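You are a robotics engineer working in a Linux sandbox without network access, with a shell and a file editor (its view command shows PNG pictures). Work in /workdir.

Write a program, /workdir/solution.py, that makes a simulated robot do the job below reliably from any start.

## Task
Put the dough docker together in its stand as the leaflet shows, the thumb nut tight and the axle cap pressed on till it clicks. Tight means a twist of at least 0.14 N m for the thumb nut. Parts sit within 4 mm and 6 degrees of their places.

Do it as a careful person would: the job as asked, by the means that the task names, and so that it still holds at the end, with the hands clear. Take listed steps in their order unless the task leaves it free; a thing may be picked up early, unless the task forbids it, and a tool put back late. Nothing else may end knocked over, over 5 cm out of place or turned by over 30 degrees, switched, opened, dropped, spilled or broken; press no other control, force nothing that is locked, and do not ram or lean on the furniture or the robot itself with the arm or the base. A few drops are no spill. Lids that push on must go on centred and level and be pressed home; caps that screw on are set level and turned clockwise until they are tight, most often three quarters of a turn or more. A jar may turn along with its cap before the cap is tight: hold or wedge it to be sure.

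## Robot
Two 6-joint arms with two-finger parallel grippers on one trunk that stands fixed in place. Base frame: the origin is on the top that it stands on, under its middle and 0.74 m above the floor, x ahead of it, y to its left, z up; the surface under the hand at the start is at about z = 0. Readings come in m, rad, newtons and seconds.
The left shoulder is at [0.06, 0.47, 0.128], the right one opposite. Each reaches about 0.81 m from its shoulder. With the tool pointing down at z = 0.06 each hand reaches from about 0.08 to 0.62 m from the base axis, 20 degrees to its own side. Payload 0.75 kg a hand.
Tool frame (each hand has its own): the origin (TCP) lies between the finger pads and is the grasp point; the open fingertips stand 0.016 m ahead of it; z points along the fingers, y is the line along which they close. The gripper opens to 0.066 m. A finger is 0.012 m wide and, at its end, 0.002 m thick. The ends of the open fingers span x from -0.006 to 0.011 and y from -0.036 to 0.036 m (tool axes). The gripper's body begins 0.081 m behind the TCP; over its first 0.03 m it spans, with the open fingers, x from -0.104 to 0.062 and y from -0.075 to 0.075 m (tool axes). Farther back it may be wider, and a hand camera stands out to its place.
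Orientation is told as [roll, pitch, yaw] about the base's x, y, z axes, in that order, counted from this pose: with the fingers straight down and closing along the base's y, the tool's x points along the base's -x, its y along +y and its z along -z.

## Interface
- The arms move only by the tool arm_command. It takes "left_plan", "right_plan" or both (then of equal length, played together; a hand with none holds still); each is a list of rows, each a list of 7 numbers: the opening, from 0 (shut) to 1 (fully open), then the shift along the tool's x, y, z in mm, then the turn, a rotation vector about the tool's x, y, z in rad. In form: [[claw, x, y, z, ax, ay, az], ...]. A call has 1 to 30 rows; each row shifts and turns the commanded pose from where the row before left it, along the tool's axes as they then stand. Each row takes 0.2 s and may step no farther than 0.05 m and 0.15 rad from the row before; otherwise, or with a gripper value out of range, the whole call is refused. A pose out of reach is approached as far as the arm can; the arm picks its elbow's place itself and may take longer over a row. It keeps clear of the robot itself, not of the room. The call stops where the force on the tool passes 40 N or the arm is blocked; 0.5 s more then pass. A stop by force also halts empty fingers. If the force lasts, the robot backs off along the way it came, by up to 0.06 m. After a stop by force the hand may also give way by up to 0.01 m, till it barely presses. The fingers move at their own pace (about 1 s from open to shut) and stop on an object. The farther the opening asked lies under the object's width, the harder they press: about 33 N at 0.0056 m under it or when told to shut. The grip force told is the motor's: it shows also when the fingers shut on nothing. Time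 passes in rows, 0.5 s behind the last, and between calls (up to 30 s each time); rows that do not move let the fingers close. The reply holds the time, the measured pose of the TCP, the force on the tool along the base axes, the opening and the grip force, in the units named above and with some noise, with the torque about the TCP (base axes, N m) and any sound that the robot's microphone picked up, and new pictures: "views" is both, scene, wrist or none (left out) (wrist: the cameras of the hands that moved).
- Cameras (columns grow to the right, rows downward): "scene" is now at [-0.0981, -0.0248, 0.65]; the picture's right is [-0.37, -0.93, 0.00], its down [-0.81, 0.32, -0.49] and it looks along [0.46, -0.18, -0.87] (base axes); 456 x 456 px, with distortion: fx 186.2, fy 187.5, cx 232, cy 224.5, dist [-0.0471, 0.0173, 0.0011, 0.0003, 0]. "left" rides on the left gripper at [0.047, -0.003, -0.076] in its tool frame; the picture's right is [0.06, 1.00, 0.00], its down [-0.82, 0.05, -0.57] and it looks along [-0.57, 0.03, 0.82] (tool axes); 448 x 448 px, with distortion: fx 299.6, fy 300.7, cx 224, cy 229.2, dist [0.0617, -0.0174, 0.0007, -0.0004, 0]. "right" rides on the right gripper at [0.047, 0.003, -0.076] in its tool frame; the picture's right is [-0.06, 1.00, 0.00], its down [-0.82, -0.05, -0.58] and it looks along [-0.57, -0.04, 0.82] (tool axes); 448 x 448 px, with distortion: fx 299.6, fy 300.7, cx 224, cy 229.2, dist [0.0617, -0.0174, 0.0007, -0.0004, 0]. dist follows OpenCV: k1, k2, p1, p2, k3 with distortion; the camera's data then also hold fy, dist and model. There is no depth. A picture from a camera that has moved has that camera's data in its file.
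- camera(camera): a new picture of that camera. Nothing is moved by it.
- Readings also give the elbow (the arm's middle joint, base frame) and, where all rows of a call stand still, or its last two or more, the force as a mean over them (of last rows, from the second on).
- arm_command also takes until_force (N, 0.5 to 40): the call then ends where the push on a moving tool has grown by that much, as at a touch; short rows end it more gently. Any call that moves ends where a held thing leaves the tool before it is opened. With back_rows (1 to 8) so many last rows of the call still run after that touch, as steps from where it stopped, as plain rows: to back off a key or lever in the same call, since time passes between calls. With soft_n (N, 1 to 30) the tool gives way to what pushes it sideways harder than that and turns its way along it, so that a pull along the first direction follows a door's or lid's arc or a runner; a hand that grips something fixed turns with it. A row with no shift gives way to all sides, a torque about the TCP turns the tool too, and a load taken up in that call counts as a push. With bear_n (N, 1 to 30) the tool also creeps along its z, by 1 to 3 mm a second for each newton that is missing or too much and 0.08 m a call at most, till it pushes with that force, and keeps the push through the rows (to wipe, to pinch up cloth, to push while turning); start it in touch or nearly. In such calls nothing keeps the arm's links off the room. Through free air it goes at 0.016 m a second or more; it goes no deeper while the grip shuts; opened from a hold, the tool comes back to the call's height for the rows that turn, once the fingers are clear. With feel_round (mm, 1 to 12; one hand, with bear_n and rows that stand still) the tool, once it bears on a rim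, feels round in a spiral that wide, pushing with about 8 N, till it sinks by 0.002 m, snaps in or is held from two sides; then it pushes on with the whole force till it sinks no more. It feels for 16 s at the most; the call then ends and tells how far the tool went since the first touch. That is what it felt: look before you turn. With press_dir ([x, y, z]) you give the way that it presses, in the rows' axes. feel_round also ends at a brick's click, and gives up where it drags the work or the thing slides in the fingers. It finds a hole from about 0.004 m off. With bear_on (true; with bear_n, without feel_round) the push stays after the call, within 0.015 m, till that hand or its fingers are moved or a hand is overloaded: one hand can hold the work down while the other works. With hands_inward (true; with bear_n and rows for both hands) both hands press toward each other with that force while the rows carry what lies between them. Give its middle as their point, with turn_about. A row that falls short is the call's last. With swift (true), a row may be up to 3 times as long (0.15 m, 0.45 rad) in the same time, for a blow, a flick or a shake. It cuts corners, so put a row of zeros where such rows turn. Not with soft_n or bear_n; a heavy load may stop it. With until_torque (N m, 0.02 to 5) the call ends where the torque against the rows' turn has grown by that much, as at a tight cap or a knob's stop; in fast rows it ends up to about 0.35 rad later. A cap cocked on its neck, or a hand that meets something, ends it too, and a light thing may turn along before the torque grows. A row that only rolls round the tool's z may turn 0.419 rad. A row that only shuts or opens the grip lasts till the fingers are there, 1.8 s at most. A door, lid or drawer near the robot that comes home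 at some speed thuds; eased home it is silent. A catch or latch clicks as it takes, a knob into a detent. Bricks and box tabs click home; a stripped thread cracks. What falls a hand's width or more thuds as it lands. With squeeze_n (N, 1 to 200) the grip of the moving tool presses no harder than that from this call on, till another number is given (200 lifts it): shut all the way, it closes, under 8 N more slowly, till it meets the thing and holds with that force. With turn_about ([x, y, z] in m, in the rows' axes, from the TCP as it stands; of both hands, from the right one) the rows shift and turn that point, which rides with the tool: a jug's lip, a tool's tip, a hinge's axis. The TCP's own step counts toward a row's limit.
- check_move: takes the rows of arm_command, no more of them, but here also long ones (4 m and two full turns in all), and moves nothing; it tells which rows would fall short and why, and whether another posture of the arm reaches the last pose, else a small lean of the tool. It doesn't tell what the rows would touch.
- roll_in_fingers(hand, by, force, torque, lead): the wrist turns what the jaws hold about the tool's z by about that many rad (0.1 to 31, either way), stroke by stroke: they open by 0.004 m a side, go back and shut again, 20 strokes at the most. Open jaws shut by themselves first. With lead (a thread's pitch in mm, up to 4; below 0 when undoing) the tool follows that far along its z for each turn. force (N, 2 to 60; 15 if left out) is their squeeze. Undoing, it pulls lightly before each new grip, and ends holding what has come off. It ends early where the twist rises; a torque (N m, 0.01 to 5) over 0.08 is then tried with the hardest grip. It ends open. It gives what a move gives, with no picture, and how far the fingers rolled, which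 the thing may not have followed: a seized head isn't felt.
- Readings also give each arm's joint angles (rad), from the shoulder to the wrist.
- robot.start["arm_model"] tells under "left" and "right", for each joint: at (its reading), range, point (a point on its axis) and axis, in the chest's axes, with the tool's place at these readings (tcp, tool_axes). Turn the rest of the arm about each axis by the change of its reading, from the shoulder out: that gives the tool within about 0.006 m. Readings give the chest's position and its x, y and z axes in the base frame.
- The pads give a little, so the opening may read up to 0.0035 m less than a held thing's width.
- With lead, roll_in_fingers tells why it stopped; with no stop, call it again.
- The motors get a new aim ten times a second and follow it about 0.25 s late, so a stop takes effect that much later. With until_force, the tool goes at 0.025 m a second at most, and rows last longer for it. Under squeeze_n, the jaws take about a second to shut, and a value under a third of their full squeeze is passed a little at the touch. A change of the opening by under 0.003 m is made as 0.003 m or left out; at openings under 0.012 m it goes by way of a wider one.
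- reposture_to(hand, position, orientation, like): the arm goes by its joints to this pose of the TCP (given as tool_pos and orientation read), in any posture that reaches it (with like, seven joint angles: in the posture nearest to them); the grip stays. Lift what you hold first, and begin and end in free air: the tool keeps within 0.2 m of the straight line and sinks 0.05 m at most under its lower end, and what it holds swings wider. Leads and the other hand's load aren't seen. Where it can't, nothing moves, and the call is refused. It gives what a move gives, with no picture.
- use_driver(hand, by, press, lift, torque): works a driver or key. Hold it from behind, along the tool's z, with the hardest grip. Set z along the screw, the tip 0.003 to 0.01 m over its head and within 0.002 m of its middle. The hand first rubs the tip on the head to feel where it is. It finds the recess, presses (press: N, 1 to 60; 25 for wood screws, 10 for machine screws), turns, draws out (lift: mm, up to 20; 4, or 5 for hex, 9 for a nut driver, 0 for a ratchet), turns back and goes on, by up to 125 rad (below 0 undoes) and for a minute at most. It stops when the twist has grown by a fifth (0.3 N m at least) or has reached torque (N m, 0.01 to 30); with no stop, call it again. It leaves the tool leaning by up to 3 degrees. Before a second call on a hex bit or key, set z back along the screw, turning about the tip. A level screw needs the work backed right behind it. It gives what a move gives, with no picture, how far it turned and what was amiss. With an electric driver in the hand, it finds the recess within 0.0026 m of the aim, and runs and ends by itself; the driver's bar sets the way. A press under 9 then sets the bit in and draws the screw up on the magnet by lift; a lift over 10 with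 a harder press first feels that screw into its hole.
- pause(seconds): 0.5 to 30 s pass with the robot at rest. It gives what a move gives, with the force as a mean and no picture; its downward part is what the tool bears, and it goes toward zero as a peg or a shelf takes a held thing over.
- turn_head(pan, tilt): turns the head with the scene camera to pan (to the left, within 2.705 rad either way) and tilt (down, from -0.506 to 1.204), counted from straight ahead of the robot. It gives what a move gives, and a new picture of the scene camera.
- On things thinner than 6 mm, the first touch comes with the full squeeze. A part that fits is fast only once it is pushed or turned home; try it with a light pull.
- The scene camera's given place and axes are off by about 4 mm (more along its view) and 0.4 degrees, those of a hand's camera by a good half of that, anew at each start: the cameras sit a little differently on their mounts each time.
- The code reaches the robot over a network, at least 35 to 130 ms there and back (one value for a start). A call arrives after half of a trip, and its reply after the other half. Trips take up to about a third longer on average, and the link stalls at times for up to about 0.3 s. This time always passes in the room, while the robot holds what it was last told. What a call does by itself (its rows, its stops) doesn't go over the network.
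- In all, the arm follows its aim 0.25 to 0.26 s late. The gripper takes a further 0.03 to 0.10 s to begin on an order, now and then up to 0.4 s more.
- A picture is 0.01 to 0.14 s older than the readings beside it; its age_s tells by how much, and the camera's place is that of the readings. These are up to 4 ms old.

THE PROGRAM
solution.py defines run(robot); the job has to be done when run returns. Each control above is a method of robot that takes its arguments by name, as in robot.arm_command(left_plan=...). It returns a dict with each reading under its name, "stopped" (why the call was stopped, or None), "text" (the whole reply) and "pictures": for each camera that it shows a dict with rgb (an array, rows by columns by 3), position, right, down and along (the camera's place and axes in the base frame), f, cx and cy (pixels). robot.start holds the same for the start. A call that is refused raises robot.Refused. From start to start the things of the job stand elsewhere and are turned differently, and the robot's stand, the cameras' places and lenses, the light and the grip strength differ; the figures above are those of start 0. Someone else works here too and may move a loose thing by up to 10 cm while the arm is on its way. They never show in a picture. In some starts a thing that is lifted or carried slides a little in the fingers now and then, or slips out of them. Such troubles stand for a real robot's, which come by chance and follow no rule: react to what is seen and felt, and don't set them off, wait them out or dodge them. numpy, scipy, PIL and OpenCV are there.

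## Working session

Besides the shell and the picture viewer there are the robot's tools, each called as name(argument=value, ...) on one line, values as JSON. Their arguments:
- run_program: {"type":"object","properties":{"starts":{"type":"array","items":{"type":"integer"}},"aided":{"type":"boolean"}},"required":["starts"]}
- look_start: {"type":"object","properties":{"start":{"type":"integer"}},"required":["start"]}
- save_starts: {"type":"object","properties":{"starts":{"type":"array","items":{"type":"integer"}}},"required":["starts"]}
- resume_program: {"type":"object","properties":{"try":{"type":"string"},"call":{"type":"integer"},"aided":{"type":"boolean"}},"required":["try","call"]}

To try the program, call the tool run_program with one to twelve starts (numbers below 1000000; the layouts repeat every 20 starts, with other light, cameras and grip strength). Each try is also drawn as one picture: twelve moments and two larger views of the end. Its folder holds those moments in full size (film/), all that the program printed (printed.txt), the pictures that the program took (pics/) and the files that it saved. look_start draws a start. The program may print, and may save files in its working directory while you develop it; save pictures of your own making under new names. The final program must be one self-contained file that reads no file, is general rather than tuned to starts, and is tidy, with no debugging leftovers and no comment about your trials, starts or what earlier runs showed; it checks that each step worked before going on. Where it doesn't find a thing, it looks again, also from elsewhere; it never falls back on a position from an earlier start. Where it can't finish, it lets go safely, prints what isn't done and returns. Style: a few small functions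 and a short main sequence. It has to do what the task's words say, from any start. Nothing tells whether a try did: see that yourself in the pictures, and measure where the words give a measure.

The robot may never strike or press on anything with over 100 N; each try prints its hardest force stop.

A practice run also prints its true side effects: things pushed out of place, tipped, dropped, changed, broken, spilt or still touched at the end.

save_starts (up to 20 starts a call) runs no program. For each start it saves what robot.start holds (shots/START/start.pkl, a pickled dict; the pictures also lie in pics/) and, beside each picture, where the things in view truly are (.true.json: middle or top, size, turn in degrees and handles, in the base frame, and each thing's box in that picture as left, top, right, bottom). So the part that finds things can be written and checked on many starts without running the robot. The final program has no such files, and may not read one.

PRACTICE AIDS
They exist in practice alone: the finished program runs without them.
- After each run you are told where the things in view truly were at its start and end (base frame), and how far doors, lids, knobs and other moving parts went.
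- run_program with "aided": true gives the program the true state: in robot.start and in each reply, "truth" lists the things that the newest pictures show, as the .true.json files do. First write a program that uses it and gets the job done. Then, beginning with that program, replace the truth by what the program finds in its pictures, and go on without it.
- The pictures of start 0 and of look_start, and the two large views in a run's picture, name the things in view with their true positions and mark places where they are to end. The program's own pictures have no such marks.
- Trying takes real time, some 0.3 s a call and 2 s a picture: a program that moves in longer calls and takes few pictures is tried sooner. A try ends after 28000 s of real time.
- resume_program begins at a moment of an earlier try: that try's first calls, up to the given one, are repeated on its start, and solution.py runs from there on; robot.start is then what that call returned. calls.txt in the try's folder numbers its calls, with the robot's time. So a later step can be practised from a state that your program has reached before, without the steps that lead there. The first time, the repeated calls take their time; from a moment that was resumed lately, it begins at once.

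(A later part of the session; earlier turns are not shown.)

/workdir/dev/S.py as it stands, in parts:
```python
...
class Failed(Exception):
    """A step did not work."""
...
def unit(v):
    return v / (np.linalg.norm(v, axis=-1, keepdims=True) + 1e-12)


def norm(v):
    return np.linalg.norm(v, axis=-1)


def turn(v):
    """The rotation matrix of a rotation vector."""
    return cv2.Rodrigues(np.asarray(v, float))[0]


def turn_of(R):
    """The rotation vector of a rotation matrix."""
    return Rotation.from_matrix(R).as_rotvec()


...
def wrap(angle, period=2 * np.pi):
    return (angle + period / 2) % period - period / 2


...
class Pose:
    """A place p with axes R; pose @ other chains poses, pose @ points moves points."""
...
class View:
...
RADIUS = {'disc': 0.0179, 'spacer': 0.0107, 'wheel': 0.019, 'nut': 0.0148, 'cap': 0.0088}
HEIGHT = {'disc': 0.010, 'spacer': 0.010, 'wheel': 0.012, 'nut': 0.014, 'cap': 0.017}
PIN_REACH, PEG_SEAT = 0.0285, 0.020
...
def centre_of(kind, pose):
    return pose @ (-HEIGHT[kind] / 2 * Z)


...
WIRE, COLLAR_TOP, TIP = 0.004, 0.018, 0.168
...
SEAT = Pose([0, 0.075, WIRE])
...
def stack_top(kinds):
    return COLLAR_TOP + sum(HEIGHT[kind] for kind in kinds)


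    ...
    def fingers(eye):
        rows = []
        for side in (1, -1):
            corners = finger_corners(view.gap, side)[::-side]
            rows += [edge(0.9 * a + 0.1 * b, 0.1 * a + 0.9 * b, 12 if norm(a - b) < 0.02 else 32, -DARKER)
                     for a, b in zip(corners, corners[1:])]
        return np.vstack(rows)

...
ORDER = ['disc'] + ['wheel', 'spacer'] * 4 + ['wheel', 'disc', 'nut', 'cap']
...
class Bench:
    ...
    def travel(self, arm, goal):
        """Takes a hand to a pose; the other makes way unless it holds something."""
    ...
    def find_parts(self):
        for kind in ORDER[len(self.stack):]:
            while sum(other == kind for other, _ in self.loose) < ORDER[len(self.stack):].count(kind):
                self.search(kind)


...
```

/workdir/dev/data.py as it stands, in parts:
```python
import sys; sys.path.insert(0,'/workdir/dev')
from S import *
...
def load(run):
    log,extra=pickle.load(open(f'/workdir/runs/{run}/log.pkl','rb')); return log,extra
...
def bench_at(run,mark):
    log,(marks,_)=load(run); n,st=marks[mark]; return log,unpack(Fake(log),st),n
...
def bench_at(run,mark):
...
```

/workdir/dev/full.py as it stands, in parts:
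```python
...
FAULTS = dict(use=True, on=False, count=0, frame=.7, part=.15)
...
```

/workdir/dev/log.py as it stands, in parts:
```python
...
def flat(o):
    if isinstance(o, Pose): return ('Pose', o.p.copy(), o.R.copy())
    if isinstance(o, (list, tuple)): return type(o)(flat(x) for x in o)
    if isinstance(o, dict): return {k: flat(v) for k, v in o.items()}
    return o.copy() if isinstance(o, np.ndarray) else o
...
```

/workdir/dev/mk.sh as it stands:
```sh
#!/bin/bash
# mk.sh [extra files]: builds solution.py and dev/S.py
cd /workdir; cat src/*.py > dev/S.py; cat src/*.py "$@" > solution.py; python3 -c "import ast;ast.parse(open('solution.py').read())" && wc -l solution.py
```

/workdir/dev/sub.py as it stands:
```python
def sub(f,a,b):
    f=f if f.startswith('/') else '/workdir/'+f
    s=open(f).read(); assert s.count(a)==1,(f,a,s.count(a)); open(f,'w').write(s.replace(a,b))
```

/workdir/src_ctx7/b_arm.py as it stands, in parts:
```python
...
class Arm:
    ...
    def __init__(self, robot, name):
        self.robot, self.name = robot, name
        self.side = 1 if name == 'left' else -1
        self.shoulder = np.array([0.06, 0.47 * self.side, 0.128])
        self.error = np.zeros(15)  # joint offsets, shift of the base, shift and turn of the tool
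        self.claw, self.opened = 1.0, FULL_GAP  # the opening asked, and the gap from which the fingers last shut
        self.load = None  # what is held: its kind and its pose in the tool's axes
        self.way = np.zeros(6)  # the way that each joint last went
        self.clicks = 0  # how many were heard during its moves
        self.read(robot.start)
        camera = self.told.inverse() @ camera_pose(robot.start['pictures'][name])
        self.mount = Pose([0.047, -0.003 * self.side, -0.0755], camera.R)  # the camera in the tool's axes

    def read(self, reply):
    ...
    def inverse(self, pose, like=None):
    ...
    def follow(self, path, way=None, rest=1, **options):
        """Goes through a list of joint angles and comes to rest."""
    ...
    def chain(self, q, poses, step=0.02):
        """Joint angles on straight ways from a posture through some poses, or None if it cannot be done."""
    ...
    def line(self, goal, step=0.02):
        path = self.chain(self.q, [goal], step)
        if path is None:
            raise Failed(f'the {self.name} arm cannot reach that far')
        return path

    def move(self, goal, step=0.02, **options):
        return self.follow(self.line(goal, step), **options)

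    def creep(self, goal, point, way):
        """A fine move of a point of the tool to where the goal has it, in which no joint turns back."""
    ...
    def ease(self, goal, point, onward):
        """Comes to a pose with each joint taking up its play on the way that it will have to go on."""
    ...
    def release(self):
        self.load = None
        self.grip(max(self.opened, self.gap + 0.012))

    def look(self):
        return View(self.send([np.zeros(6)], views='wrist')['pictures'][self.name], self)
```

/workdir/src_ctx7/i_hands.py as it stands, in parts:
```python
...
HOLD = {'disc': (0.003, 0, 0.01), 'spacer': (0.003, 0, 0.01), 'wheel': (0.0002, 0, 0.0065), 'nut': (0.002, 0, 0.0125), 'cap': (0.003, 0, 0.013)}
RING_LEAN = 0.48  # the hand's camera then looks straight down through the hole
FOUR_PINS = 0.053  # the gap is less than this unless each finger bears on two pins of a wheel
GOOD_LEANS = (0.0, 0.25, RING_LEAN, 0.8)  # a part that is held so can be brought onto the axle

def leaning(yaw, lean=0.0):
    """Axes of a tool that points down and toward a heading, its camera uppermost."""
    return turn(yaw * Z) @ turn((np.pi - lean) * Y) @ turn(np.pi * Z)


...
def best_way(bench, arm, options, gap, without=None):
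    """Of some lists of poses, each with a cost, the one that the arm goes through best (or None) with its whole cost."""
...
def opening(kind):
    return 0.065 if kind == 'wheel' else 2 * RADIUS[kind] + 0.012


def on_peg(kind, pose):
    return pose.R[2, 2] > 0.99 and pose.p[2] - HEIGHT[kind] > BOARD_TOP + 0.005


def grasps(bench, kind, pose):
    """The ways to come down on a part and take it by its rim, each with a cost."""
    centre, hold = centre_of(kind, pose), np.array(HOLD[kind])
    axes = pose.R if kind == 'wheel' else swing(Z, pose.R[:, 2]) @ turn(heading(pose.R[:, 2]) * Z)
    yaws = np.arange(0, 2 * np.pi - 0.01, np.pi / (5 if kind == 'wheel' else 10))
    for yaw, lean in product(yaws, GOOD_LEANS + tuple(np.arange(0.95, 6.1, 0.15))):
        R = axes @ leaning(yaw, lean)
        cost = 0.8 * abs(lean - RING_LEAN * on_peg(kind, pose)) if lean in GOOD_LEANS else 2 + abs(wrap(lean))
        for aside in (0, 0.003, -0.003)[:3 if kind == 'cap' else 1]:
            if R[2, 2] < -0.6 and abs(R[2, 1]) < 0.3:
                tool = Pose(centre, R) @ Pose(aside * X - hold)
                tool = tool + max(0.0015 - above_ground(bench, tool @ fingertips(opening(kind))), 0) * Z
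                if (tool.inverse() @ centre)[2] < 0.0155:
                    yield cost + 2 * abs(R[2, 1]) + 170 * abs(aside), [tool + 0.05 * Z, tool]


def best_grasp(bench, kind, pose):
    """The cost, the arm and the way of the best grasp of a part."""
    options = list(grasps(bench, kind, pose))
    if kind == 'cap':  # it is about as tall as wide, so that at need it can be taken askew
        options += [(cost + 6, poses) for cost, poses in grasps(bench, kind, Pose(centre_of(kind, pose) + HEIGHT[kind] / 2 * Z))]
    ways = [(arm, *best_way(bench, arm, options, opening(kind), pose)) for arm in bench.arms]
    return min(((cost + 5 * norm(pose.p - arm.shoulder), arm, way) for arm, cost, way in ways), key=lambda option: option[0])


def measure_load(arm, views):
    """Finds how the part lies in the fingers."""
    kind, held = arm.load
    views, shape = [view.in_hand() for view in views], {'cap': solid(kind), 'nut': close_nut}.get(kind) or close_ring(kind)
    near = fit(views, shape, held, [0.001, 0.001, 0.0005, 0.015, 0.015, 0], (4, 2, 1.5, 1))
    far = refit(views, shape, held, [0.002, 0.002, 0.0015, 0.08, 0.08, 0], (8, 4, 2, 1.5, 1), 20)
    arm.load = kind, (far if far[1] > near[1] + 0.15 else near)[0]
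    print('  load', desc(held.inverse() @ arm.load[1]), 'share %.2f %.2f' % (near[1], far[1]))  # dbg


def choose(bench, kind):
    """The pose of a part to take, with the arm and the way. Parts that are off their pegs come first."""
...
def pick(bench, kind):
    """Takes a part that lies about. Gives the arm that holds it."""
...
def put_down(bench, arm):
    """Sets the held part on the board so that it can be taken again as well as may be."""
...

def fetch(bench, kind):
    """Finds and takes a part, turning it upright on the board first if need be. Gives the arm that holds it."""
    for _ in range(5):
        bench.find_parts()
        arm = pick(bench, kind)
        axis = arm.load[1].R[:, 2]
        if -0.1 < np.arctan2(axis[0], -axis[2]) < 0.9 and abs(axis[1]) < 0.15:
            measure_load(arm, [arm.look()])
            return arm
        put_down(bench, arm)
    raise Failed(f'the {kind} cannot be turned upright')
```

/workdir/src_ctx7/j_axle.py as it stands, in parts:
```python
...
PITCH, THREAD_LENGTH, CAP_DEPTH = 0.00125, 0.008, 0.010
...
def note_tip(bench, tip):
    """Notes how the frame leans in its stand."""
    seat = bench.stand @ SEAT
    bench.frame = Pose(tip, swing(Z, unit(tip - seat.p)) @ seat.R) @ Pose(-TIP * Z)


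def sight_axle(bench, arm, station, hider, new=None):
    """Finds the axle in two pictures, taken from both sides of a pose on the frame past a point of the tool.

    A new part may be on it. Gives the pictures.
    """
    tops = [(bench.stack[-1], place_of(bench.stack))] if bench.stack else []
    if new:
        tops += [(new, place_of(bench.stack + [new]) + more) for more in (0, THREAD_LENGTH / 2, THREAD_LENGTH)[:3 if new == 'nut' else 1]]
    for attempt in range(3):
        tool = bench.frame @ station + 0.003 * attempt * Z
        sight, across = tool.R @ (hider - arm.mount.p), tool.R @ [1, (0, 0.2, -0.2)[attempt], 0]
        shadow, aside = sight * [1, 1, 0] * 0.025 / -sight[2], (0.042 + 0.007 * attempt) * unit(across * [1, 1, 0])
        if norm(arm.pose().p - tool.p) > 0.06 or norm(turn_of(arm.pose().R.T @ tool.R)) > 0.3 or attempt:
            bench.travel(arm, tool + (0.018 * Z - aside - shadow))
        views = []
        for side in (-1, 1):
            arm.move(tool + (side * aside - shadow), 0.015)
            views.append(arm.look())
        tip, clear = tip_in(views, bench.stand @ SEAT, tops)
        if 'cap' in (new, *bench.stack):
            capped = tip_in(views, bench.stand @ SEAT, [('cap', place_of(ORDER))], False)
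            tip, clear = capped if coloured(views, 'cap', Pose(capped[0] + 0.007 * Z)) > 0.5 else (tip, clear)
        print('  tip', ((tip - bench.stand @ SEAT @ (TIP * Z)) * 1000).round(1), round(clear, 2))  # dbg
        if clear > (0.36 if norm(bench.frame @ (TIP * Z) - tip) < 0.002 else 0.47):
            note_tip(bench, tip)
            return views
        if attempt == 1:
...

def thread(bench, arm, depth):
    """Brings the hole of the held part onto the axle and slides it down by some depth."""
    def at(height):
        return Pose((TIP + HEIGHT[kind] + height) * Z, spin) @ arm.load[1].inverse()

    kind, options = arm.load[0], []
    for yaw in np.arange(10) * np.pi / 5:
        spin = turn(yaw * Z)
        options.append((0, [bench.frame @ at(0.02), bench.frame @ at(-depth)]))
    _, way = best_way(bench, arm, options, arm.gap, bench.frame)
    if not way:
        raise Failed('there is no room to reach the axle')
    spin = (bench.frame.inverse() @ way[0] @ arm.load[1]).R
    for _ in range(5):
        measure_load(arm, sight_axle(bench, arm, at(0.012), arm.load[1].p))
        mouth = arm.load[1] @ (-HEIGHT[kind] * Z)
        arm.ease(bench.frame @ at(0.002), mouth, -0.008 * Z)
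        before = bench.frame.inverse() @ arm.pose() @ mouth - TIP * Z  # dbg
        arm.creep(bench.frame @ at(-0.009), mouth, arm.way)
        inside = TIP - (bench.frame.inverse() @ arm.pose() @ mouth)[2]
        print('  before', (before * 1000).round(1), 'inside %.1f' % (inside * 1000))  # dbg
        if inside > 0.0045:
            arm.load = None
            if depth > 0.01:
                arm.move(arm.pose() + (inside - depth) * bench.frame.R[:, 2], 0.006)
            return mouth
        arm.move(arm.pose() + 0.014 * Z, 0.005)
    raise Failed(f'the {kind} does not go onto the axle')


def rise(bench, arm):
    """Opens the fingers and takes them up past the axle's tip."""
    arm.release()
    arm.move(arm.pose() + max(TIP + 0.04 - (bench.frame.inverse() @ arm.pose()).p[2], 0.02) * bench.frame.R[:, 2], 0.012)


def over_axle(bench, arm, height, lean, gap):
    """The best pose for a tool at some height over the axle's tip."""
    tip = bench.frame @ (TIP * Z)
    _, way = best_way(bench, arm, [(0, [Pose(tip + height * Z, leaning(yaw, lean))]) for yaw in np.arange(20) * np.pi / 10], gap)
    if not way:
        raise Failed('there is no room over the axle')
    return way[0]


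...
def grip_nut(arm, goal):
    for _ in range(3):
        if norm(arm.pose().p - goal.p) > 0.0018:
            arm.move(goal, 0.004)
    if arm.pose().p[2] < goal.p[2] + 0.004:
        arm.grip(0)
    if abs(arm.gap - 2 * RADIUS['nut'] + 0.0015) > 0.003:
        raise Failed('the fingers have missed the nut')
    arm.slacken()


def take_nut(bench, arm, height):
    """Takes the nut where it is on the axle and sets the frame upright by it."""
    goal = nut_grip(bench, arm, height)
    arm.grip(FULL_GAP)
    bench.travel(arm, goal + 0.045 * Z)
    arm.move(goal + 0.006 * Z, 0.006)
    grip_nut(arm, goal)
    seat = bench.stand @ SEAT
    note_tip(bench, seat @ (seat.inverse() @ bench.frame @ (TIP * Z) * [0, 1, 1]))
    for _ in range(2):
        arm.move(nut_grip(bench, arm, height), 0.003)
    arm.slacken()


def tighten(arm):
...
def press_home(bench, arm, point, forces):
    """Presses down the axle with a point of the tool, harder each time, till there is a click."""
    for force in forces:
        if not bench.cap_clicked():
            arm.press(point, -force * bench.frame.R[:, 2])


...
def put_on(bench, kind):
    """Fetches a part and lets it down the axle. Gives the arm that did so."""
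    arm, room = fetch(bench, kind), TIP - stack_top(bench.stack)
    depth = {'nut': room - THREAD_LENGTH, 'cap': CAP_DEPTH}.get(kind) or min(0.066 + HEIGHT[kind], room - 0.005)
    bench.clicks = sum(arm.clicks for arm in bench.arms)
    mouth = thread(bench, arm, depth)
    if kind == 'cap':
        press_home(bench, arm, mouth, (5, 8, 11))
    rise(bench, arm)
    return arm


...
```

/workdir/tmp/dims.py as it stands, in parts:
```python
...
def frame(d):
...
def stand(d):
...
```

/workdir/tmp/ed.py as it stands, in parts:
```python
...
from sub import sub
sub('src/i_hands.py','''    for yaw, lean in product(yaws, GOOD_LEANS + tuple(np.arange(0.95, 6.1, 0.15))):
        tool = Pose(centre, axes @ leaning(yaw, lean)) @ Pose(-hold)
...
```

```bash
cd /workdir && cat > tmp/ed1.py <<'E'
import sys; sys.path.insert(0,'/workdir/dev')
from sub import sub
# stations and the way onto the axle
sub('src/j_axle.py','''def sight_axle(bench, arm, station, hider, new=None):
    """Finds the axle in two pictures, taken from both sides of a pose on the frame past a point of the tool.

    A new part may be on it. Gives the pictures.
    """''','''def stations(arm, tool, hider, attempt=0):
    """A pose to come in by, and two on both sides of a tool's pose from which its camera sees past a point of the tool."""
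    sight, across = tool.R @ (hider - arm.mount.p), tool.R @ [1, (0, 0.2, -0.2)[attempt], 0]
    shadow, aside = sight * [1, 1, 0] * 0.025 / -sight[2], (0.042 + 0.007 * attempt) * unit(across * [1, 1, 0])
    return [tool + (0.003 * attempt * Z - shadow + shift) for shift in (0.018 * Z - aside, -aside, aside)]


def sight_axle(bench, arm, station, hider, new=None):
    """Finds the axle, which may have a new part on it, from both sides of a pose on the frame. Gives the pictures."""''')
sub('src/j_axle.py','''        tool = bench.frame @ station + 0.003 * attempt * Z
        sight, across = tool.R @ (hider - arm.mount.p), tool.R @ [1, (0, 0.2, -0.2)[attempt], 0]
        shadow, aside = sight * [1, 1, 0] * 0.025 / -sight[2], (0.042 + 0.007 * attempt) * unit(across * [1, 1, 0])
        if norm(arm.pose().p - tool.p) > 0.06 or norm(turn_of(arm.pose().R.T @ tool.R)) > 0.3 or attempt:
            bench.travel(arm, tool + (0.018 * Z - aside - shadow))
        views = []
        for side in (-1, 1):
            arm.move(tool + (side * aside - shadow), 0.015)
            views.append(arm.look())
''','''        tool, views = bench.frame @ station, []
        entry, *sides = stations(arm, tool, hider, attempt)
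        if norm(arm.pose().p - tool.p) > 0.06 or norm(turn_of(arm.pose().R.T @ tool.R)) > 0.3 or attempt:
            bench.travel(arm, entry)
        for side in sides:
            arm.move(side, 0.015)
            views.append(arm.look())
''')
s=open('/workdir/src/j_axle.py').read()
a=s.index('def thread('); b=s.index('def over_axle(')
s=s[:a]+'''def slide_depth(bench, kind):
    """How far the hand takes a part down the axle."""
    room = TIP - stack_top(bench.stack)
    return {'nut': room - THREAD_LENGTH, 'cap': CAP_DEPTH}.get(kind) or min(0.066 + HEIGHT[kind], room - 0.005)


def way_on(bench, arm, kind, held, margin=0.0):
    """The axes, in those of the frame, with which a part that is held so is best put on; None if the arm cannot do it."""
    options = []
    for yaw in np.arange(10) * np.pi / 5:
        over, down = (bench.frame @ Pose((TIP + HEIGHT[kind] + height) * Z, turn(yaw * Z)) @ held.inverse()
                      for height in (0.012 + margin, -slide_depth(bench, kind)))
        options.append((0, stations(arm, over, held.p) + [over, down]))
    way = best_way(bench, arm, options, opening(kind), bench.frame)[1]
    return way and Pose(R=(bench.frame.inverse() @ way[-1] @ held).R)


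def thread(bench, arm, spin):
    """Brings the hole of the held part onto the tip of the axle. Gives the hole's mouth in the tool's axes."""
    def at(height):
        return Pose((TIP + HEIGHT[kind] + height) * Z) @ spin @ arm.load[1].inverse()

    def mouth():
        return arm.load[1] @ (-HEIGHT[kind] * Z)

    kind = arm.load[0]
    for _ in range(5):
        measure_load(arm, sight_axle(bench, arm, at(0.012), arm.load[1].p))
        arm.ease(bench.frame @ at(0.002), mouth(), -0.008 * Z)
        before = bench.frame.inverse() @ arm.pose() @ mouth() - TIP * Z  # dbg
        arm.creep(bench.frame @ at(-0.009), mouth(), arm.way)
        tipped = measure_load(arm, [arm.look()])
        inside = TIP - (bench.frame.inverse() @ arm.pose() @ mouth())[2]
        print('  before', (before * 1000).round(1), 'inside %.1f' % (inside * 1000), 'tipped %.2f' % tipped)  # dbg
        if inside > 0.0045 and tipped < 0.1:
            return mouth()
        arm.move(arm.pose() + 0.014 * Z, 0.005)
        if tipped > 0.1:
            break
    raise Failed(f'the {kind} does not go onto the axle')


def rise(bench, arm):
    """Opens the fingers, draws them back and takes them up past the axle's tip."""
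    arm.release()
    back = arm.pose() @ Pose(-0.025 * Z)
    up = back + max(TIP + 0.04 - (bench.frame.inverse() @ back.p)[2], 0) * bench.frame.R[:, 2]
    arm.follow(arm.chain(arm.q, [back, up], 0.01) or arm.line(back, 0.01))


'''+s[b:]
open('/workdir/src/j_axle.py','w').write(s)
sub('src/j_axle.py','''    for _ in range(3):
        if norm(arm.pose().p - goal.p) > 0.0018:
            arm.move(goal, 0.004)
    if arm.pose().p[2] < goal.p[2] + 0.004:
''','''    for _ in range(2):
        if norm(arm.pose().p - goal.p) > 0.0022:
            arm.ease(goal, 0 * Z, -0.006 * Z)
    if abs(arm.pose().p[2] - goal.p[2]) < 0.004:
''')
sub('src/j_axle.py','''    arm, room = fetch(bench, kind), TIP - stack_top(bench.stack)
    depth = {'nut': room - THREAD_LENGTH, 'cap': CAP_DEPTH}.get(kind) or min(0.066 + HEIGHT[kind], room - 0.005)
    bench.clicks = sum(arm.clicks for arm in bench.arms)
    mouth = thread(bench, arm, depth)
    if kind == 'cap':
        press_home(bench, arm, mouth, (5, 8, 11))
    rise(bench, arm)
''','''    arm, spin = fetch(bench, kind)
    bench.clicks = sum(arm.clicks for arm in bench.arms)
    mouth = thread(bench, arm, spin)
    arm.load = None
    if kind == 'cap':
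        press_home(bench, arm, mouth, (5, 8, 11))
    else:
        slide(bench, arm, mouth, TIP - slide_depth(bench, kind))
    rise(bench, arm)
''')
sub('src/j_axle.py','''def rise(bench, arm):''','''def slide(bench, arm, mouth, height):
    """Takes a part down the axle till its mouth is at a height, or till it sticks."""
    for _ in range(2):
        left = (bench.frame.inverse() @ arm.pose() @ mouth)[2] - height
        if left < 0.002 or not arm.move(arm.pose() + -left * bench.frame.R[:, 2], 0.005, until_force=14)['stopped']:
            break


def rise(bench, arm):''')
E
python3 tmp/ed1.py && cat > tmp/ed2.py <<'E'
import sys; sys.path.insert(0,'/workdir/dev')
from sub import sub
sub('src/i_hands.py','''def grasps(bench, kind, pose):
    """The ways to come down on a part and take it by its rim, each with a cost."""''','''def grasps(bench, arm, kind, pose):
    """The ways to come down on a part and take it by its rim, each with a cost."""''')
sub('src/i_hands.py','''    for yaw, lean in product(yaws, GOOD_LEANS + tuple(np.arange(0.95, 6.1, 0.15))):
        R = axes @ leaning(yaw, lean)
        cost = 0.8 * abs(lean - RING_LEAN * on_peg(kind, pose)) if lean in GOOD_LEANS else 2 + abs(wrap(lean))
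''','''    for yaw, lean in product(yaws, LEANS + tuple(np.arange(0.95, 6.1, 0.15))):
        R = axes @ leaning(yaw, lean)
        cost = 0.8 * abs(lean - RING_LEAN * on_peg(kind, pose)) if lean in arm.leans else 3 + abs(wrap(lean))
''')
sub('src/i_hands.py','''GOOD_LEANS = (0.0, 0.25, RING_LEAN, 0.8)  # a part that is held so can be brought onto the axle''','''LEANS = (0.0, 0.25, RING_LEAN, 0.8)  # a part that is held so can be brought onto the axle, if the arm reaches''')
sub('src/i_hands.py','''    options = list(grasps(bench, kind, pose))
    if kind == 'cap':  # it is about as tall as wide, so that at need it can be taken askew
        options += [(cost + 6, poses) for cost, poses in grasps(bench, kind, Pose(centre_of(kind, pose) + HEIGHT[kind] / 2 * Z))]
    ways = [(arm, *best_way(bench, arm, options, opening(kind), pose)) for arm in bench.arms]
    return min(((cost + 5 * norm(pose.p - arm.shoulder), arm, way) for arm, cost, way in ways), key=lambda option: option[0])
''','''    ways, askew = [], Pose(centre_of(kind, pose) + HEIGHT[kind] / 2 * Z)
    for arm in bench.arms:
        options = list(grasps(bench, arm, kind, pose))
        if kind == 'cap':  # it is about as tall as wide, so that at need it can be taken askew
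            options += [(cost + 7, poses) for cost, poses in grasps(bench, arm, kind, askew)]
        cost, way = best_way(bench, arm, options, opening(kind), pose)
        ways.append((cost + 5 * norm(pose.p - arm.shoulder), arm, way))
    return min(ways, key=lambda option: option[0])
''')
sub('src/i_hands.py','''    """Finds how the part lies in the fingers."""''','''    """Finds how the part lies in the fingers. Gives the angle by which it has tipped."""''')
sub('src/i_hands.py','''% (near[1], far[1]))  # dbg
''','''% (near[1], far[1]))  # dbg
    return norm(np.cross(held.R[:, 2], arm.load[1].R[:, 2]))
''')
s=open('/workdir/src/i_hands.py').read()
a=s.index('\n\ndef fetch(')
open('/workdir/src/i_hands.py','w').write(s[:a]+'')
sub('src/j_axle.py','''def thread(bench, arm, spin):''','''def fetch(bench, kind):
    """Finds and takes a part, setting it down and taking it anew till it is held well. Gives the arm and the part's spin."""
    holds = {lean: Pose(HOLD[kind]) @ Pose(R=leaning(0, lean).T) @ Pose(HEIGHT[kind] / 2 * Z) for lean in LEANS}
    for arm in bench.arms:
        arm.leans = [lean for lean, held in holds.items() if way_on(bench, arm, kind, held, 0.006)]
    for _ in range(5):
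        bench.find_parts()
        arm = pick(bench, kind)
        axis = arm.load[1].R[:, 2]
        if -0.1 < np.arctan2(axis[0], -axis[2]) < 0.9 and abs(axis[1]) < 0.15:
            measure_load(arm, [arm.look()])
            spin = way_on(bench, arm, *arm.load)
            if spin:
                return arm, spin
        put_down(bench, arm)
    raise Failed(f'the {kind} cannot be taken in a good way')


def thread(bench, arm, spin):''')
sub('src/b_arm.py','''        self.way = np.zeros(6)  # the way that each joint last went
''','''        self.leans = []  # the leans of the tool with which it can put the next part on
        self.way = np.zeros(6)  # the way that each joint last went
''')
E
python3 tmp/ed2.py; dev/mk.sh; tail -5 src/i_hands.py; cat > tmp/a5.py <<'E'
import sys,time; sys.path.insert(0,'/workdir/dev')
from data import *
for run,marks in (('027_start84',['frame','ring1','ring7']),('027_start82',['ring11']),('027_start83',['ring9','ring10','ring11','ring12']),('027_start90',['ring1','ring11','ring12'])):
  for mark in marks:
    log,b,n=bench_at(run,mark); kind=ORDER[len(b.stack)]; t=time.time()
    holds = {lean: Pose(HOLD[kind]) @ Pose(R=leaning(0, lean).T) @ Pose(HEIGHT[kind] / 2 * Z) for lean in LEANS}
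    for arm in b.arms: arm.leans=[lean for lean, held in holds.items() if way_on(b, arm, kind, held, 0.006)]
    t1=time.time()-t
    pose,arm,way=choose(b,kind)
    print(run,mark,kind,[a.leans for a in b.arms],'%.1fs %.1fs'%(t1,time.time()-t),arm.name,'lean %.2f'%np.arccos(-way[1].R[:, 2] @ pose.R[:, 2] * .9999))
    if mark=='ring11' and run=='027_start83':
        b.frame=b.frame+[0,.05,0]; b.stand=b.stand+[0,.05,0]
        for dx in (-.009,0,.009):
            note_tip(b,b.stand@SEAT@(TIP*Z)+dx*X); print('  layout12',dx,[[lean for lean, held in holds.items() if way_on(b, arm, kind, held, 0.006)] for arm in b.arms])
E
python3 tmp/a5.py
```

```text
1819 solution.py
    arm.ease(way[1] + 0.008 * Z, held.p, -0.008 * Z)
    arm.creep(way[1], held.p, arm.way)
    arm.release()
    arm.move(arm.pose() + 0.04 * Z, 0.01)
    bench.last_seen = way[1].p
027_start84 frame disc [[0.48, 0.8], [0.0, 0.25, 0.48, 0.8]] 0.4s 0.5s right lean 0.48
027_start84 ring1 wheel [[0.48, 0.8], [0.0, 0.25, 0.48, 0.8]] 0.4s 0.5s left lean 0.48
027_start84 ring7 wheel [[0.48, 0.8], [0.0, 0.25, 0.48, 0.8]] 0.3s 0.5s left lean 0.48
027_start82 ring11 nut [[0.0, 0.25, 0.48, 0.8], [0.0, 0.25, 0.48, 0.8]] 0.3s 0.4s right lean 0.01
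027_start83 ring9 wheel [[0.48, 0.8], [0.0, 0.25, 0.48, 0.8]] 0.3s 0.4s left lean 0.48
027_start83 ring10 disc [[0.48, 0.8], [0.0, 0.25, 0.48, 0.8]] 0.3s 0.5s right lean 0.48
027_start83 ring11 nut [[0.48, 0.8], [0.0, 0.25, 0.48, 0.8]] 0.3s 0.5s right lean 0.01
  layout12 -0.009 [[0.0, 0.25, 0.48, 0.8], [0.0, 0.25, 0.48, 0.8]]
  layout12 0 [[0.25, 0.48, 0.8], [0.0, 0.25, 0.48, 0.8]]
  layout12 0.009 [[0.25, 0.48, 0.8], [0.0, 0.25, 0.48, 0.8]]
027_start83 ring12 cap [[0.48, 0.8], [0.0, 0.25, 0.48, 0.8]] 0.3s 0.7s right lean 1.58
027_start90 ring1 wheel [[0.0, 0.25, 0.48, 0.8], [0.0, 0.25, 0.48, 0.8]] 0.4s 0.6s left lean 0.48
027_start90 ring11 nut [[0.0, 0.25, 0.48, 0.8], [0.0, 0.25, 0.48, 0.8]] 0.3s 0.5s right lean 0.01
027_start90 ring12 cap [[0.0, 0.25, 0.48, 0.8], [0.0, 0.25, 0.48, 0.8]] 0.3s 2.8s right lean 2.99
```

```bash
cd /workdir && cat > dev/aim.py <<'E'
FAULTS['use'] = False
_sight = sight_axle
AIM = dict(last=None)
def sight_axle(bench, arm, station, hider, new=None):
    views = _sight(bench, arm, station, hider, new)
    if arm.load and AIM['last'] != len(bench.stack):
        AIM['last'] = len(bench.stack)
        a, r = FAULTS['rng'].uniform(0, 7), FAULTS['rng'].uniform(.0012, .003)
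        bench.frame = bench.frame + r * np.array([np.cos(a), np.sin(a), 0]); print('  AIM %.1f %.0f' % (r * 1000, np.degrees(a)))
    return views
_measure = measure_load
def measure_load(arm, views):
    before = arm.load[1]; r = _measure(arm, views)
    name = {'wheel': 'pin wheel', 'disc': 'end disc', 'nut': 'thumb nut', 'cap': 'axle cap'}.get(arm.load[0], 'spacer')
    for t in arm.reply.get('truth', []):
        if t['name'] == name and .19 < t['centre'][2] < .2045 + .003 * (name == 'axle cap') and len(views) == 1:
            print('  TRUE', len(arm.robot.log) - 1, t['centre'], 'tilt %.2f' % ((np.diff(t['foot_top_z'])[0] - HEIGHT[arm.load[0]]) / 2 / (PIN_REACH if name == 'pin wheel' else RADIUS[arm.load[0]])))
    arm.reply.setdefault('loads', []).append((arm.name, arm.load[0], flat(before), flat(arm.load[1])))
    return r
E
dev/mk.sh dev/log.py dev/full.py dev/aim.py && python3 dev/names.py dev/S.py | head
```

```text
1926 solution.py
unused local points in oblong_in
unused local labels in oblong_in
unused local middle in frame_in
unused local errors in misfit
unused local share in routes
unused local chance in routes
undefined desc in find
undefined desc in locate
undefined desc in take_frame
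undefined desc in watch_stand
```

run_program(starts=[100,101,104,112,105], aided=true)

```text
start 100: the program ran to its end; ended at 1675 s after 885 calls; force stops 0; side effects: none; picture: runs/028_start100/film.png
truly, at the start (base frame, m): docker frame middle [0.369, -0.104, 0.024], turned -90.0 degrees; end disc middle [0.31, -0.3, 0.025], turned -90.0 degrees; pin wheel middle [0.195, 0.162, 0.026], turned -90.0 degrees; spacer middle [0.185, -0.305, 0.025], turned -90.0 degrees; pin wheel middle [0.195, 0.072, 0.026], turned -90.0 degrees; spacer middle [0.185, -0.368, 0.025], turned -90.0 degrees; pin wheel middle [0.285, 0.162, 0.026], turned -90.0 degrees; spacer middle [0.245, -0.305, 0.025], turned -90.0 degrees; pin wheel middle [0.285, 0.072, 0.026], turned -90.0 degrees; spacer middle [0.245, -0.368, 0.025], turned -90.0 degrees; pin wheel middle [0.365, 0.117, 0.026], turned -90.0 degrees; end disc middle [0.31, -0.372, 0.025], turned -90.0 degrees; thumb nut middle [0.453, -0.254, 0.019], turned 156.0 degrees; axle cap middle [0.453, -0.367, 0.021], turned 170.0 degrees; docker stand middle [0.22, -0.13, 0.064], turned -90.0 degrees
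truly, at the end (base frame, m): docker frame middle [0.22, -0.144, 0.11], turned -90.0 degrees; end disc middle [0.221, -0.055, 0.16], turned -176.0 degrees; pin wheel middle [0.22, -0.055, 0.062], turned -73.0 degrees; pin wheel middle [0.221, -0.055, 0.105], turned -36.0 degrees; pin wheel middle [0.22, -0.055, 0.084], turned -108.0 degrees; pin wheel middle [0.221, -0.055, 0.127], turned -38.0 degrees; pin wheel middle [0.221, -0.055, 0.149], turned 178.0 degrees; thumb nut middle [0.221, -0.055, 0.174], turned -99.0 degrees; axle cap middle [0.221, -0.056, 0.195], turned -154.0 degrees; docker stand middle [0.22, -0.13, 0.064], turned -90.0 degrees; docker drying board middle [0.305, -0.1, 0.014], turned -90.0 degrees
0.77
  load [ 0.  -0.   0.1] [-0.1 -0.  -0. ] share 1.00 1.00
  TRUE 873 [0.223, -0.055, 0.196] tilt 0.06
  before [-0.3  0.   2. ] inside 8.5 tipped 0.00
  [874] heard: snap
   press [-0. -0. -5.] [-1.0, -7.9, 6.1] [  1.  -4. -10.  -2.   4.   2.]
  tip [0.4 0.5 0. ] 0.84
  on axle cap [-0.2 -0.2 -0.9] share 0.78 colour 1.00 under 0.62
mark ring13 883 t=1667
mark set_upright 883 t=1667
ALL DONE
                                                                                                                                                                                                                                                                                                                                                                                                                                                                                                                                                                                                                                                                                                                                                                                                                                                                                                                                                                                                                                                                                                                                                                                                                                                                                                                   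                                                                                                                                                                                                                                                                                                                                                                                                                                                                                                                                                                                                                                                                                                                                                                                                                                                                 .

start 101: the program ran to its end; ended at 1673 s after 905 calls; force stops 0; side effects: none; picture: runs/028_start101/film.png
truly, at the start (base frame, m): docker frame middle [0.319, -0.054, 0.024], turned -90.0 degrees; end disc middle [0.26, -0.25, 0.025], turned -90.0 degrees; pin wheel middle [0.145, 0.212, 0.026], turned -90.0 degrees; spacer middle [0.135, -0.255, 0.025], turned -90.0 degrees; pin wheel middle [0.145, 0.122, 0.026], turned -90.0 degrees; spacer middle [0.135, -0.318, 0.025], turned -90.0 degrees; pin wheel middle [0.235, 0.212, 0.026], turned -90.0 degrees; spacer middle [0.195, -0.255, 0.025], turned -90.0 degrees; pin wheel middle [0.235, 0.122, 0.026], turned -90.0 degrees; spacer middle [0.195, -0.318, 0.025], turned -90.0 degrees; pin wheel middle [0.315, 0.167, 0.026], turned -90.0 degrees; end disc middle [0.26, -0.322, 0.025], turned -90.0 degrees; thumb nut middle [0.383, -0.234, 0.019], turned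 124.0 degrees; axle cap middle [0.391, -0.313, 0.021], turned 108.0 degrees; docker stand middle [0.17, -0.08, 0.064], turned -90.0 degrees; dough docker leaflet middle [0.54, -0.05, 0.133], turned -91.0 degrees
truly, at the end (base frame, m): docker frame middle [0.169, -0.093, 0.11], turned -90.0 degrees; end disc middle [0.17, -0.004, 0.16], turned -164.0 degrees; pin wheel middle [0.17, -0.004, 0.062], turned -179.0 degrees; pin wheel middle [0.17, -0.004, 0.105], turned -72.0 degrees; pin wheel middle [0.17, -0.004, 0.084], turned -110.0 degrees; pin wheel middle [0.17, -0.004, 0.127], turned -72.0 degrees; pin wheel middle [0.17, -0.004, 0.149], turned 72.0 degrees; thumb nut middle [0.17, -0.004, 0.174], turned 66.0 degrees; axle cap middle [0.17, -0.004, 0.195], turned 0.0 degrees; docker stand middle [0.17, -0.08, 0.064], turned -90.0 degrees; docker drying board middle [0.255, -0.05, 0.014], turned -90.0 degrees
e 0.76 0.76
  load [-0.   0.   0.1] [ 0.1  0.  -0. ] share 1.00 1.00
  TRUE 893 [0.172, -0.004, 0.196] tilt 0.06
  before [-0.4  0.7  1.6] inside 8.7 tipped 0.00
  [894] heard: snap
   press [-0. -0. -5.] [1.8, 5.2, 15.8] [-0. -9. -1.  3. -4.  2.]
  tip [0.9 0.9 0. ] 0.75
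  on axle cap [-0.1 -0.3  0.4] share 0.66 colour 1.00 under 0.61
mark ring13 903 t=1663
mark set_upright 903 t=1663
ALL DONE
                                                                                                                                                                                                                                                                                                                                                                                                                                                                                                                                                                                                                                                                                                                                                                                                                                                                                                                                                                                                                                                                                                                                                                                                                                                                                                                                                                                                                                                                                                                                                                                                                                                                                                                                                                                                                                                                                                                                                                                                                                                                                                                                                                                    .

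start 104: the program ran to its end; ended at 1614 s after 824 calls; force stops 0; side effects: none; picture: runs/028_start104/film.png
truly, at the start (base frame, m): docker frame middle [0.369, -0.104, 0.024], turned -90.0 degrees; end disc middle [0.31, -0.3, 0.025], turned -90.0 degrees; pin wheel middle [0.195, 0.162, 0.026], turned -90.0 degrees; spacer middle [0.185, -0.305, 0.025], turned -90.0 degrees; pin wheel middle [0.195, 0.072, 0.026], turned -90.0 degrees; spacer middle [0.185, -0.368, 0.025], turned -90.0 degrees; pin wheel middle [0.285, 0.162, 0.026], turned -90.0 degrees; spacer middle [0.245, -0.305, 0.025], turned -90.0 degrees; pin wheel middle [0.285, 0.072, 0.026], turned -90.0 degrees; spacer middle [0.245, -0.368, 0.025], turned -90.0 degrees; pin wheel middle [0.365, 0.117, 0.026], turned -90.0 degrees; end disc middle [0.31, -0.372, 0.025], turned -90.0 degrees; thumb nut middle [0.451, -0.277, 0.019], turned -152.0 degrees; axle cap middle [0.44, -0.375, 0.021], turned 40.0 degrees; docker stand middle [0.22, -0.13, 0.064], turned -90.0 degrees; docker drying board middle [0.305, -0.1, 0.014], turned -90.0 degrees
truly, at the end (base frame, m): docker frame middle [0.22, -0.145, 0.11], turned -90.0 degrees; end disc middle [0.22, -0.056, 0.16], turned -175.0 degrees; pin wheel middle [0.22, -0.056, 0.062], turned -73.0 degrees; pin wheel middle [0.22, -0.056, 0.105], turned -36.0 degrees; pin wheel middle [0.22, -0.056, 0.084], turned -111.0 degrees; pin wheel middle [0.22, -0.056, 0.127], turned -36.0 degrees; pin wheel middle [0.22, -0.056, 0.149], turned 180.0 degrees; thumb nut middle [0.22, -0.056, 0.174], turned -66.0 degrees; axle cap middle [0.22, -0.056, 0.195], turned 77.0 degrees; docker stand middle [0.22, -0.13,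 0.064], turned -90.0 degrees; docker drying board middle [0.305, -0.1, 0.014], turned -90.0 degrees
share 0.73 0.73
  load [ 0.  -0.1  0.1] [-0. -0.  0.] share 1.00 0.95
  TRUE 813 [0.22, -0.055, 0.196] tilt 0.06
  before [0.  0.1 0.7] inside 8.1 tipped 0.00
  [814] heard: snap
   press [ 0.  0. -5.] [1.8, 4.5, 12.2] [ 1. -9. -0. -3. -8.  1.]
  tip [-0.4  0.   0. ] 0.81
  on axle cap [-0.3 -0.5 -0.3] share 0.82 colour 1.00 under 0.60
mark ring13 823 t=1607
mark set_upright 823 t=1607
ALL DONE
                                                                                                                                                                                                                                                                                                                                                                                                                                                                                                                                                                                                                                                                                                                                                                                                                                                                                                                                                                                                                                                                                                                                                                                                                                                                                                                                                                                                                                                                                                                                                                                                                                                                                                                                                                                                                                                                                                                                                                             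                                                                                                                                                                                                       .

start 112: the program ran to its end; ended at 1895 s after 981 calls; force stops 0; side effects: none; picture: runs/028_start112/film.png
truly, at the start (base frame, m): docker frame middle [0.369, -0.054, 0.024], turned -90.0 degrees; end disc middle [0.31, -0.25, 0.025], turned -90.0 degrees; pin wheel middle [0.195, 0.212, 0.026], turned -90.0 degrees; spacer middle [0.185, -0.255, 0.025], turned -90.0 degrees; pin wheel middle [0.195, 0.122, 0.026], turned -90.0 degrees; spacer middle [0.185, -0.318, 0.025], turned -90.0 degrees; pin wheel middle [0.285, 0.212, 0.026], turned -90.0 degrees; spacer middle [0.245, -0.255, 0.025], turned -90.0 degrees; pin wheel middle [0.285, 0.122, 0.026], turned -90.0 degrees; spacer middle [0.245, -0.318, 0.025], turned -90.0 degrees; pin wheel middle [0.365, 0.167, 0.026], turned -90.0 degrees; end disc middle [0.31, -0.322, 0.025], turned -90.0 degrees; thumb nut middle [0.369, -0.22, 0.019], turned -144.0 degrees; axle cap middle [0.416, -0.327, 0.021], turned 45.0 degrees; docker stand middle [0.22, -0.08, 0.064], turned -90.0 degrees; docker drying board middle [0.305, -0.05, 0.014], turned -90.0 degrees
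truly, at the end (base frame, m): docker frame middle [0.22, -0.094, 0.11], turned -91.0 degrees; end disc middle [0.221, -0.006, 0.16], turned -164.0 degrees; pin wheel middle [0.22, -0.005, 0.062], turned -38.0 degrees; pin wheel middle [0.221, -0.005, 0.105], turned -73.0 degrees; pin wheel middle [0.22, -0.006, 0.084], turned -111.0 degrees; pin wheel middle [0.221, -0.005, 0.127], turned -74.0 degrees; pin wheel middle [0.221, -0.006, 0.149], turned 178.0 degrees; thumb nut middle [0.221, -0.005, 0.174], turned -74.0 degrees; axle cap middle [0.221, -0.005, 0.195], turned 9.0 degrees; docker stand middle [0.22, -0.079, 0.064], turned -90.0 degrees; docker drying board middle [0.305, -0.05, 0.014], turned -90.0 degrees
77
  load [-0.  -0.   0.1] [ 0.   0.1 -0. ] share 1.00 1.00
  TRUE 970 [0.221, -0.005, 0.196] tilt 0.06
  before [-0.5  0.1  2.4] inside 8.3 tipped 0.00
  [971] heard: snap
   press [-0.  0. -5.] [2.1, 2.9, 13.6] [  2. -14.   5.  -1. -12.   1.]
  tip [ 0.9 -2.2  0. ] 0.83
  on axle cap [ 0.3 -0.2  2.1] share 0.81 colour 1.00 under 0.58
mark ring13 980 t=1891
mark set_upright 980 t=1891
ALL DONE
                                                                                                                                                                                                                                                                                                                                                                                                                                                                                                                                                                                                                                                                                                                                                                                                                                                                                                                                                                                                                                                                                                                                                                                                                                                                                                                    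                                                                                                                                                                                                                                                                                                                                                                                                                                                                                                                                                                                                                                                                                                                                                                                                                                                                .

start 105: the program ran to its end; ended at 860 s after 442 calls; force stops 0; side effects: none; picture: runs/028_start105/film.png
truly, at the start (base frame, m): docker frame middle [0.319, -0.054, 0.024], turned -90.0 degrees; end disc middle [0.26, -0.25, 0.025], turned -90.0 degrees; pin wheel middle [0.145, 0.212, 0.026], turned -90.0 degrees; spacer middle [0.135, -0.255, 0.025], turned -90.0 degrees; pin wheel middle [0.145, 0.122, 0.026], turned -90.0 degrees; spacer middle [0.135, -0.318, 0.025], turned -90.0 degrees; pin wheel middle [0.235, 0.212, 0.026], turned -90.0 degrees; spacer middle [0.195, -0.255, 0.025], turned -90.0 degrees; pin wheel middle [0.235, 0.122, 0.026], turned -90.0 degrees; spacer middle [0.195, -0.318, 0.025], turned -90.0 degrees; pin wheel middle [0.315, 0.167, 0.026], turned -90.0 degrees; end disc middle [0.26, -0.322, 0.025], turned -90.0 degrees; thumb nut middle [0.353, -0.243, 0.019], turned -172.0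 degrees; axle cap middle [0.306, -0.355, 0.021], turned 23.0 degrees; docker stand middle [0.17, -0.08, 0.064], turned -90.0 degrees
truly, at the end (base frame, m): docker frame middle [0.167, -0.093, 0.11], turned -89.0 degrees; end disc middle [0.26, -0.25, 0.025], turned -90.0 degrees; pin wheel middle [0.167, -0.004, 0.062], turned 180.0 degrees; spacer middle [0.135, -0.255, 0.025], turned -90.0 degrees; pin wheel middle [0.145, 0.122, 0.026], turned -90.0 degrees; spacer middle [0.167, -0.004, 0.073], turned -163.0 degrees; pin wheel middle [0.159, -0.007, 0.197], turned -105.0 degrees; spacer middle [0.195, -0.255, 0.025], turned -90.0 degrees; pin wheel middle [0.235, 0.122, 0.026], turned -90.0 degrees; spacer middle [0.195, -0.318, 0.025], turned -90.0 degrees; pin wheel middle [0.315, 0.167, 0.026], turned -90.0 degrees; end disc middle [0.168, -0.004, 0.051], turned -88.0 degrees; thumb nut middle [0.353, -0.243, 0.019], turned -172.0 degrees; axle cap middle [0.306, -0.355, 0.021], turned 23.0 degrees; docker stand middle [0.17, -0.08, 0.064], turned -90.0 degrees; docker drying board middle [0.255, -0.05, 0.014], turned -90.0 degrees
  23. ] [0. 0. 0.] [173.7 -80.4  23. ] [0.  0.  0.1] share 0.61 2
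  tip [15.2  4.5  3.1] 0.31
Trouble: the axle is not to be seen
  tip [14.4  4.7  3.1] 0.35
  tip [-16.2  -1.   -0.9] 0.39
stand [173.7 -80.4  23. ] [0.  0.  0.1] [173.6 -80.2  22.9] [ 0.  0. -0.] share 0.64 2
  tip [13.6  3.5  3. ] 0.39
Trouble: the axle is not to be seen
NOT DONE (<function add_part at 0x7f3116e81bc0>, 'wheel')
                                                                                                                                                                                                                                                                                                                                                                                                                                                                                                                                                                                                                                                                                                                                                                                                                                                                                                                                                                                                                                                                                                                                                                                                                                                                                                                                                                                                                                                                                                                                                                                                                                                                                                                                                                                                                                                                                                                                                                                                                                                                                                                                                    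                                .
```

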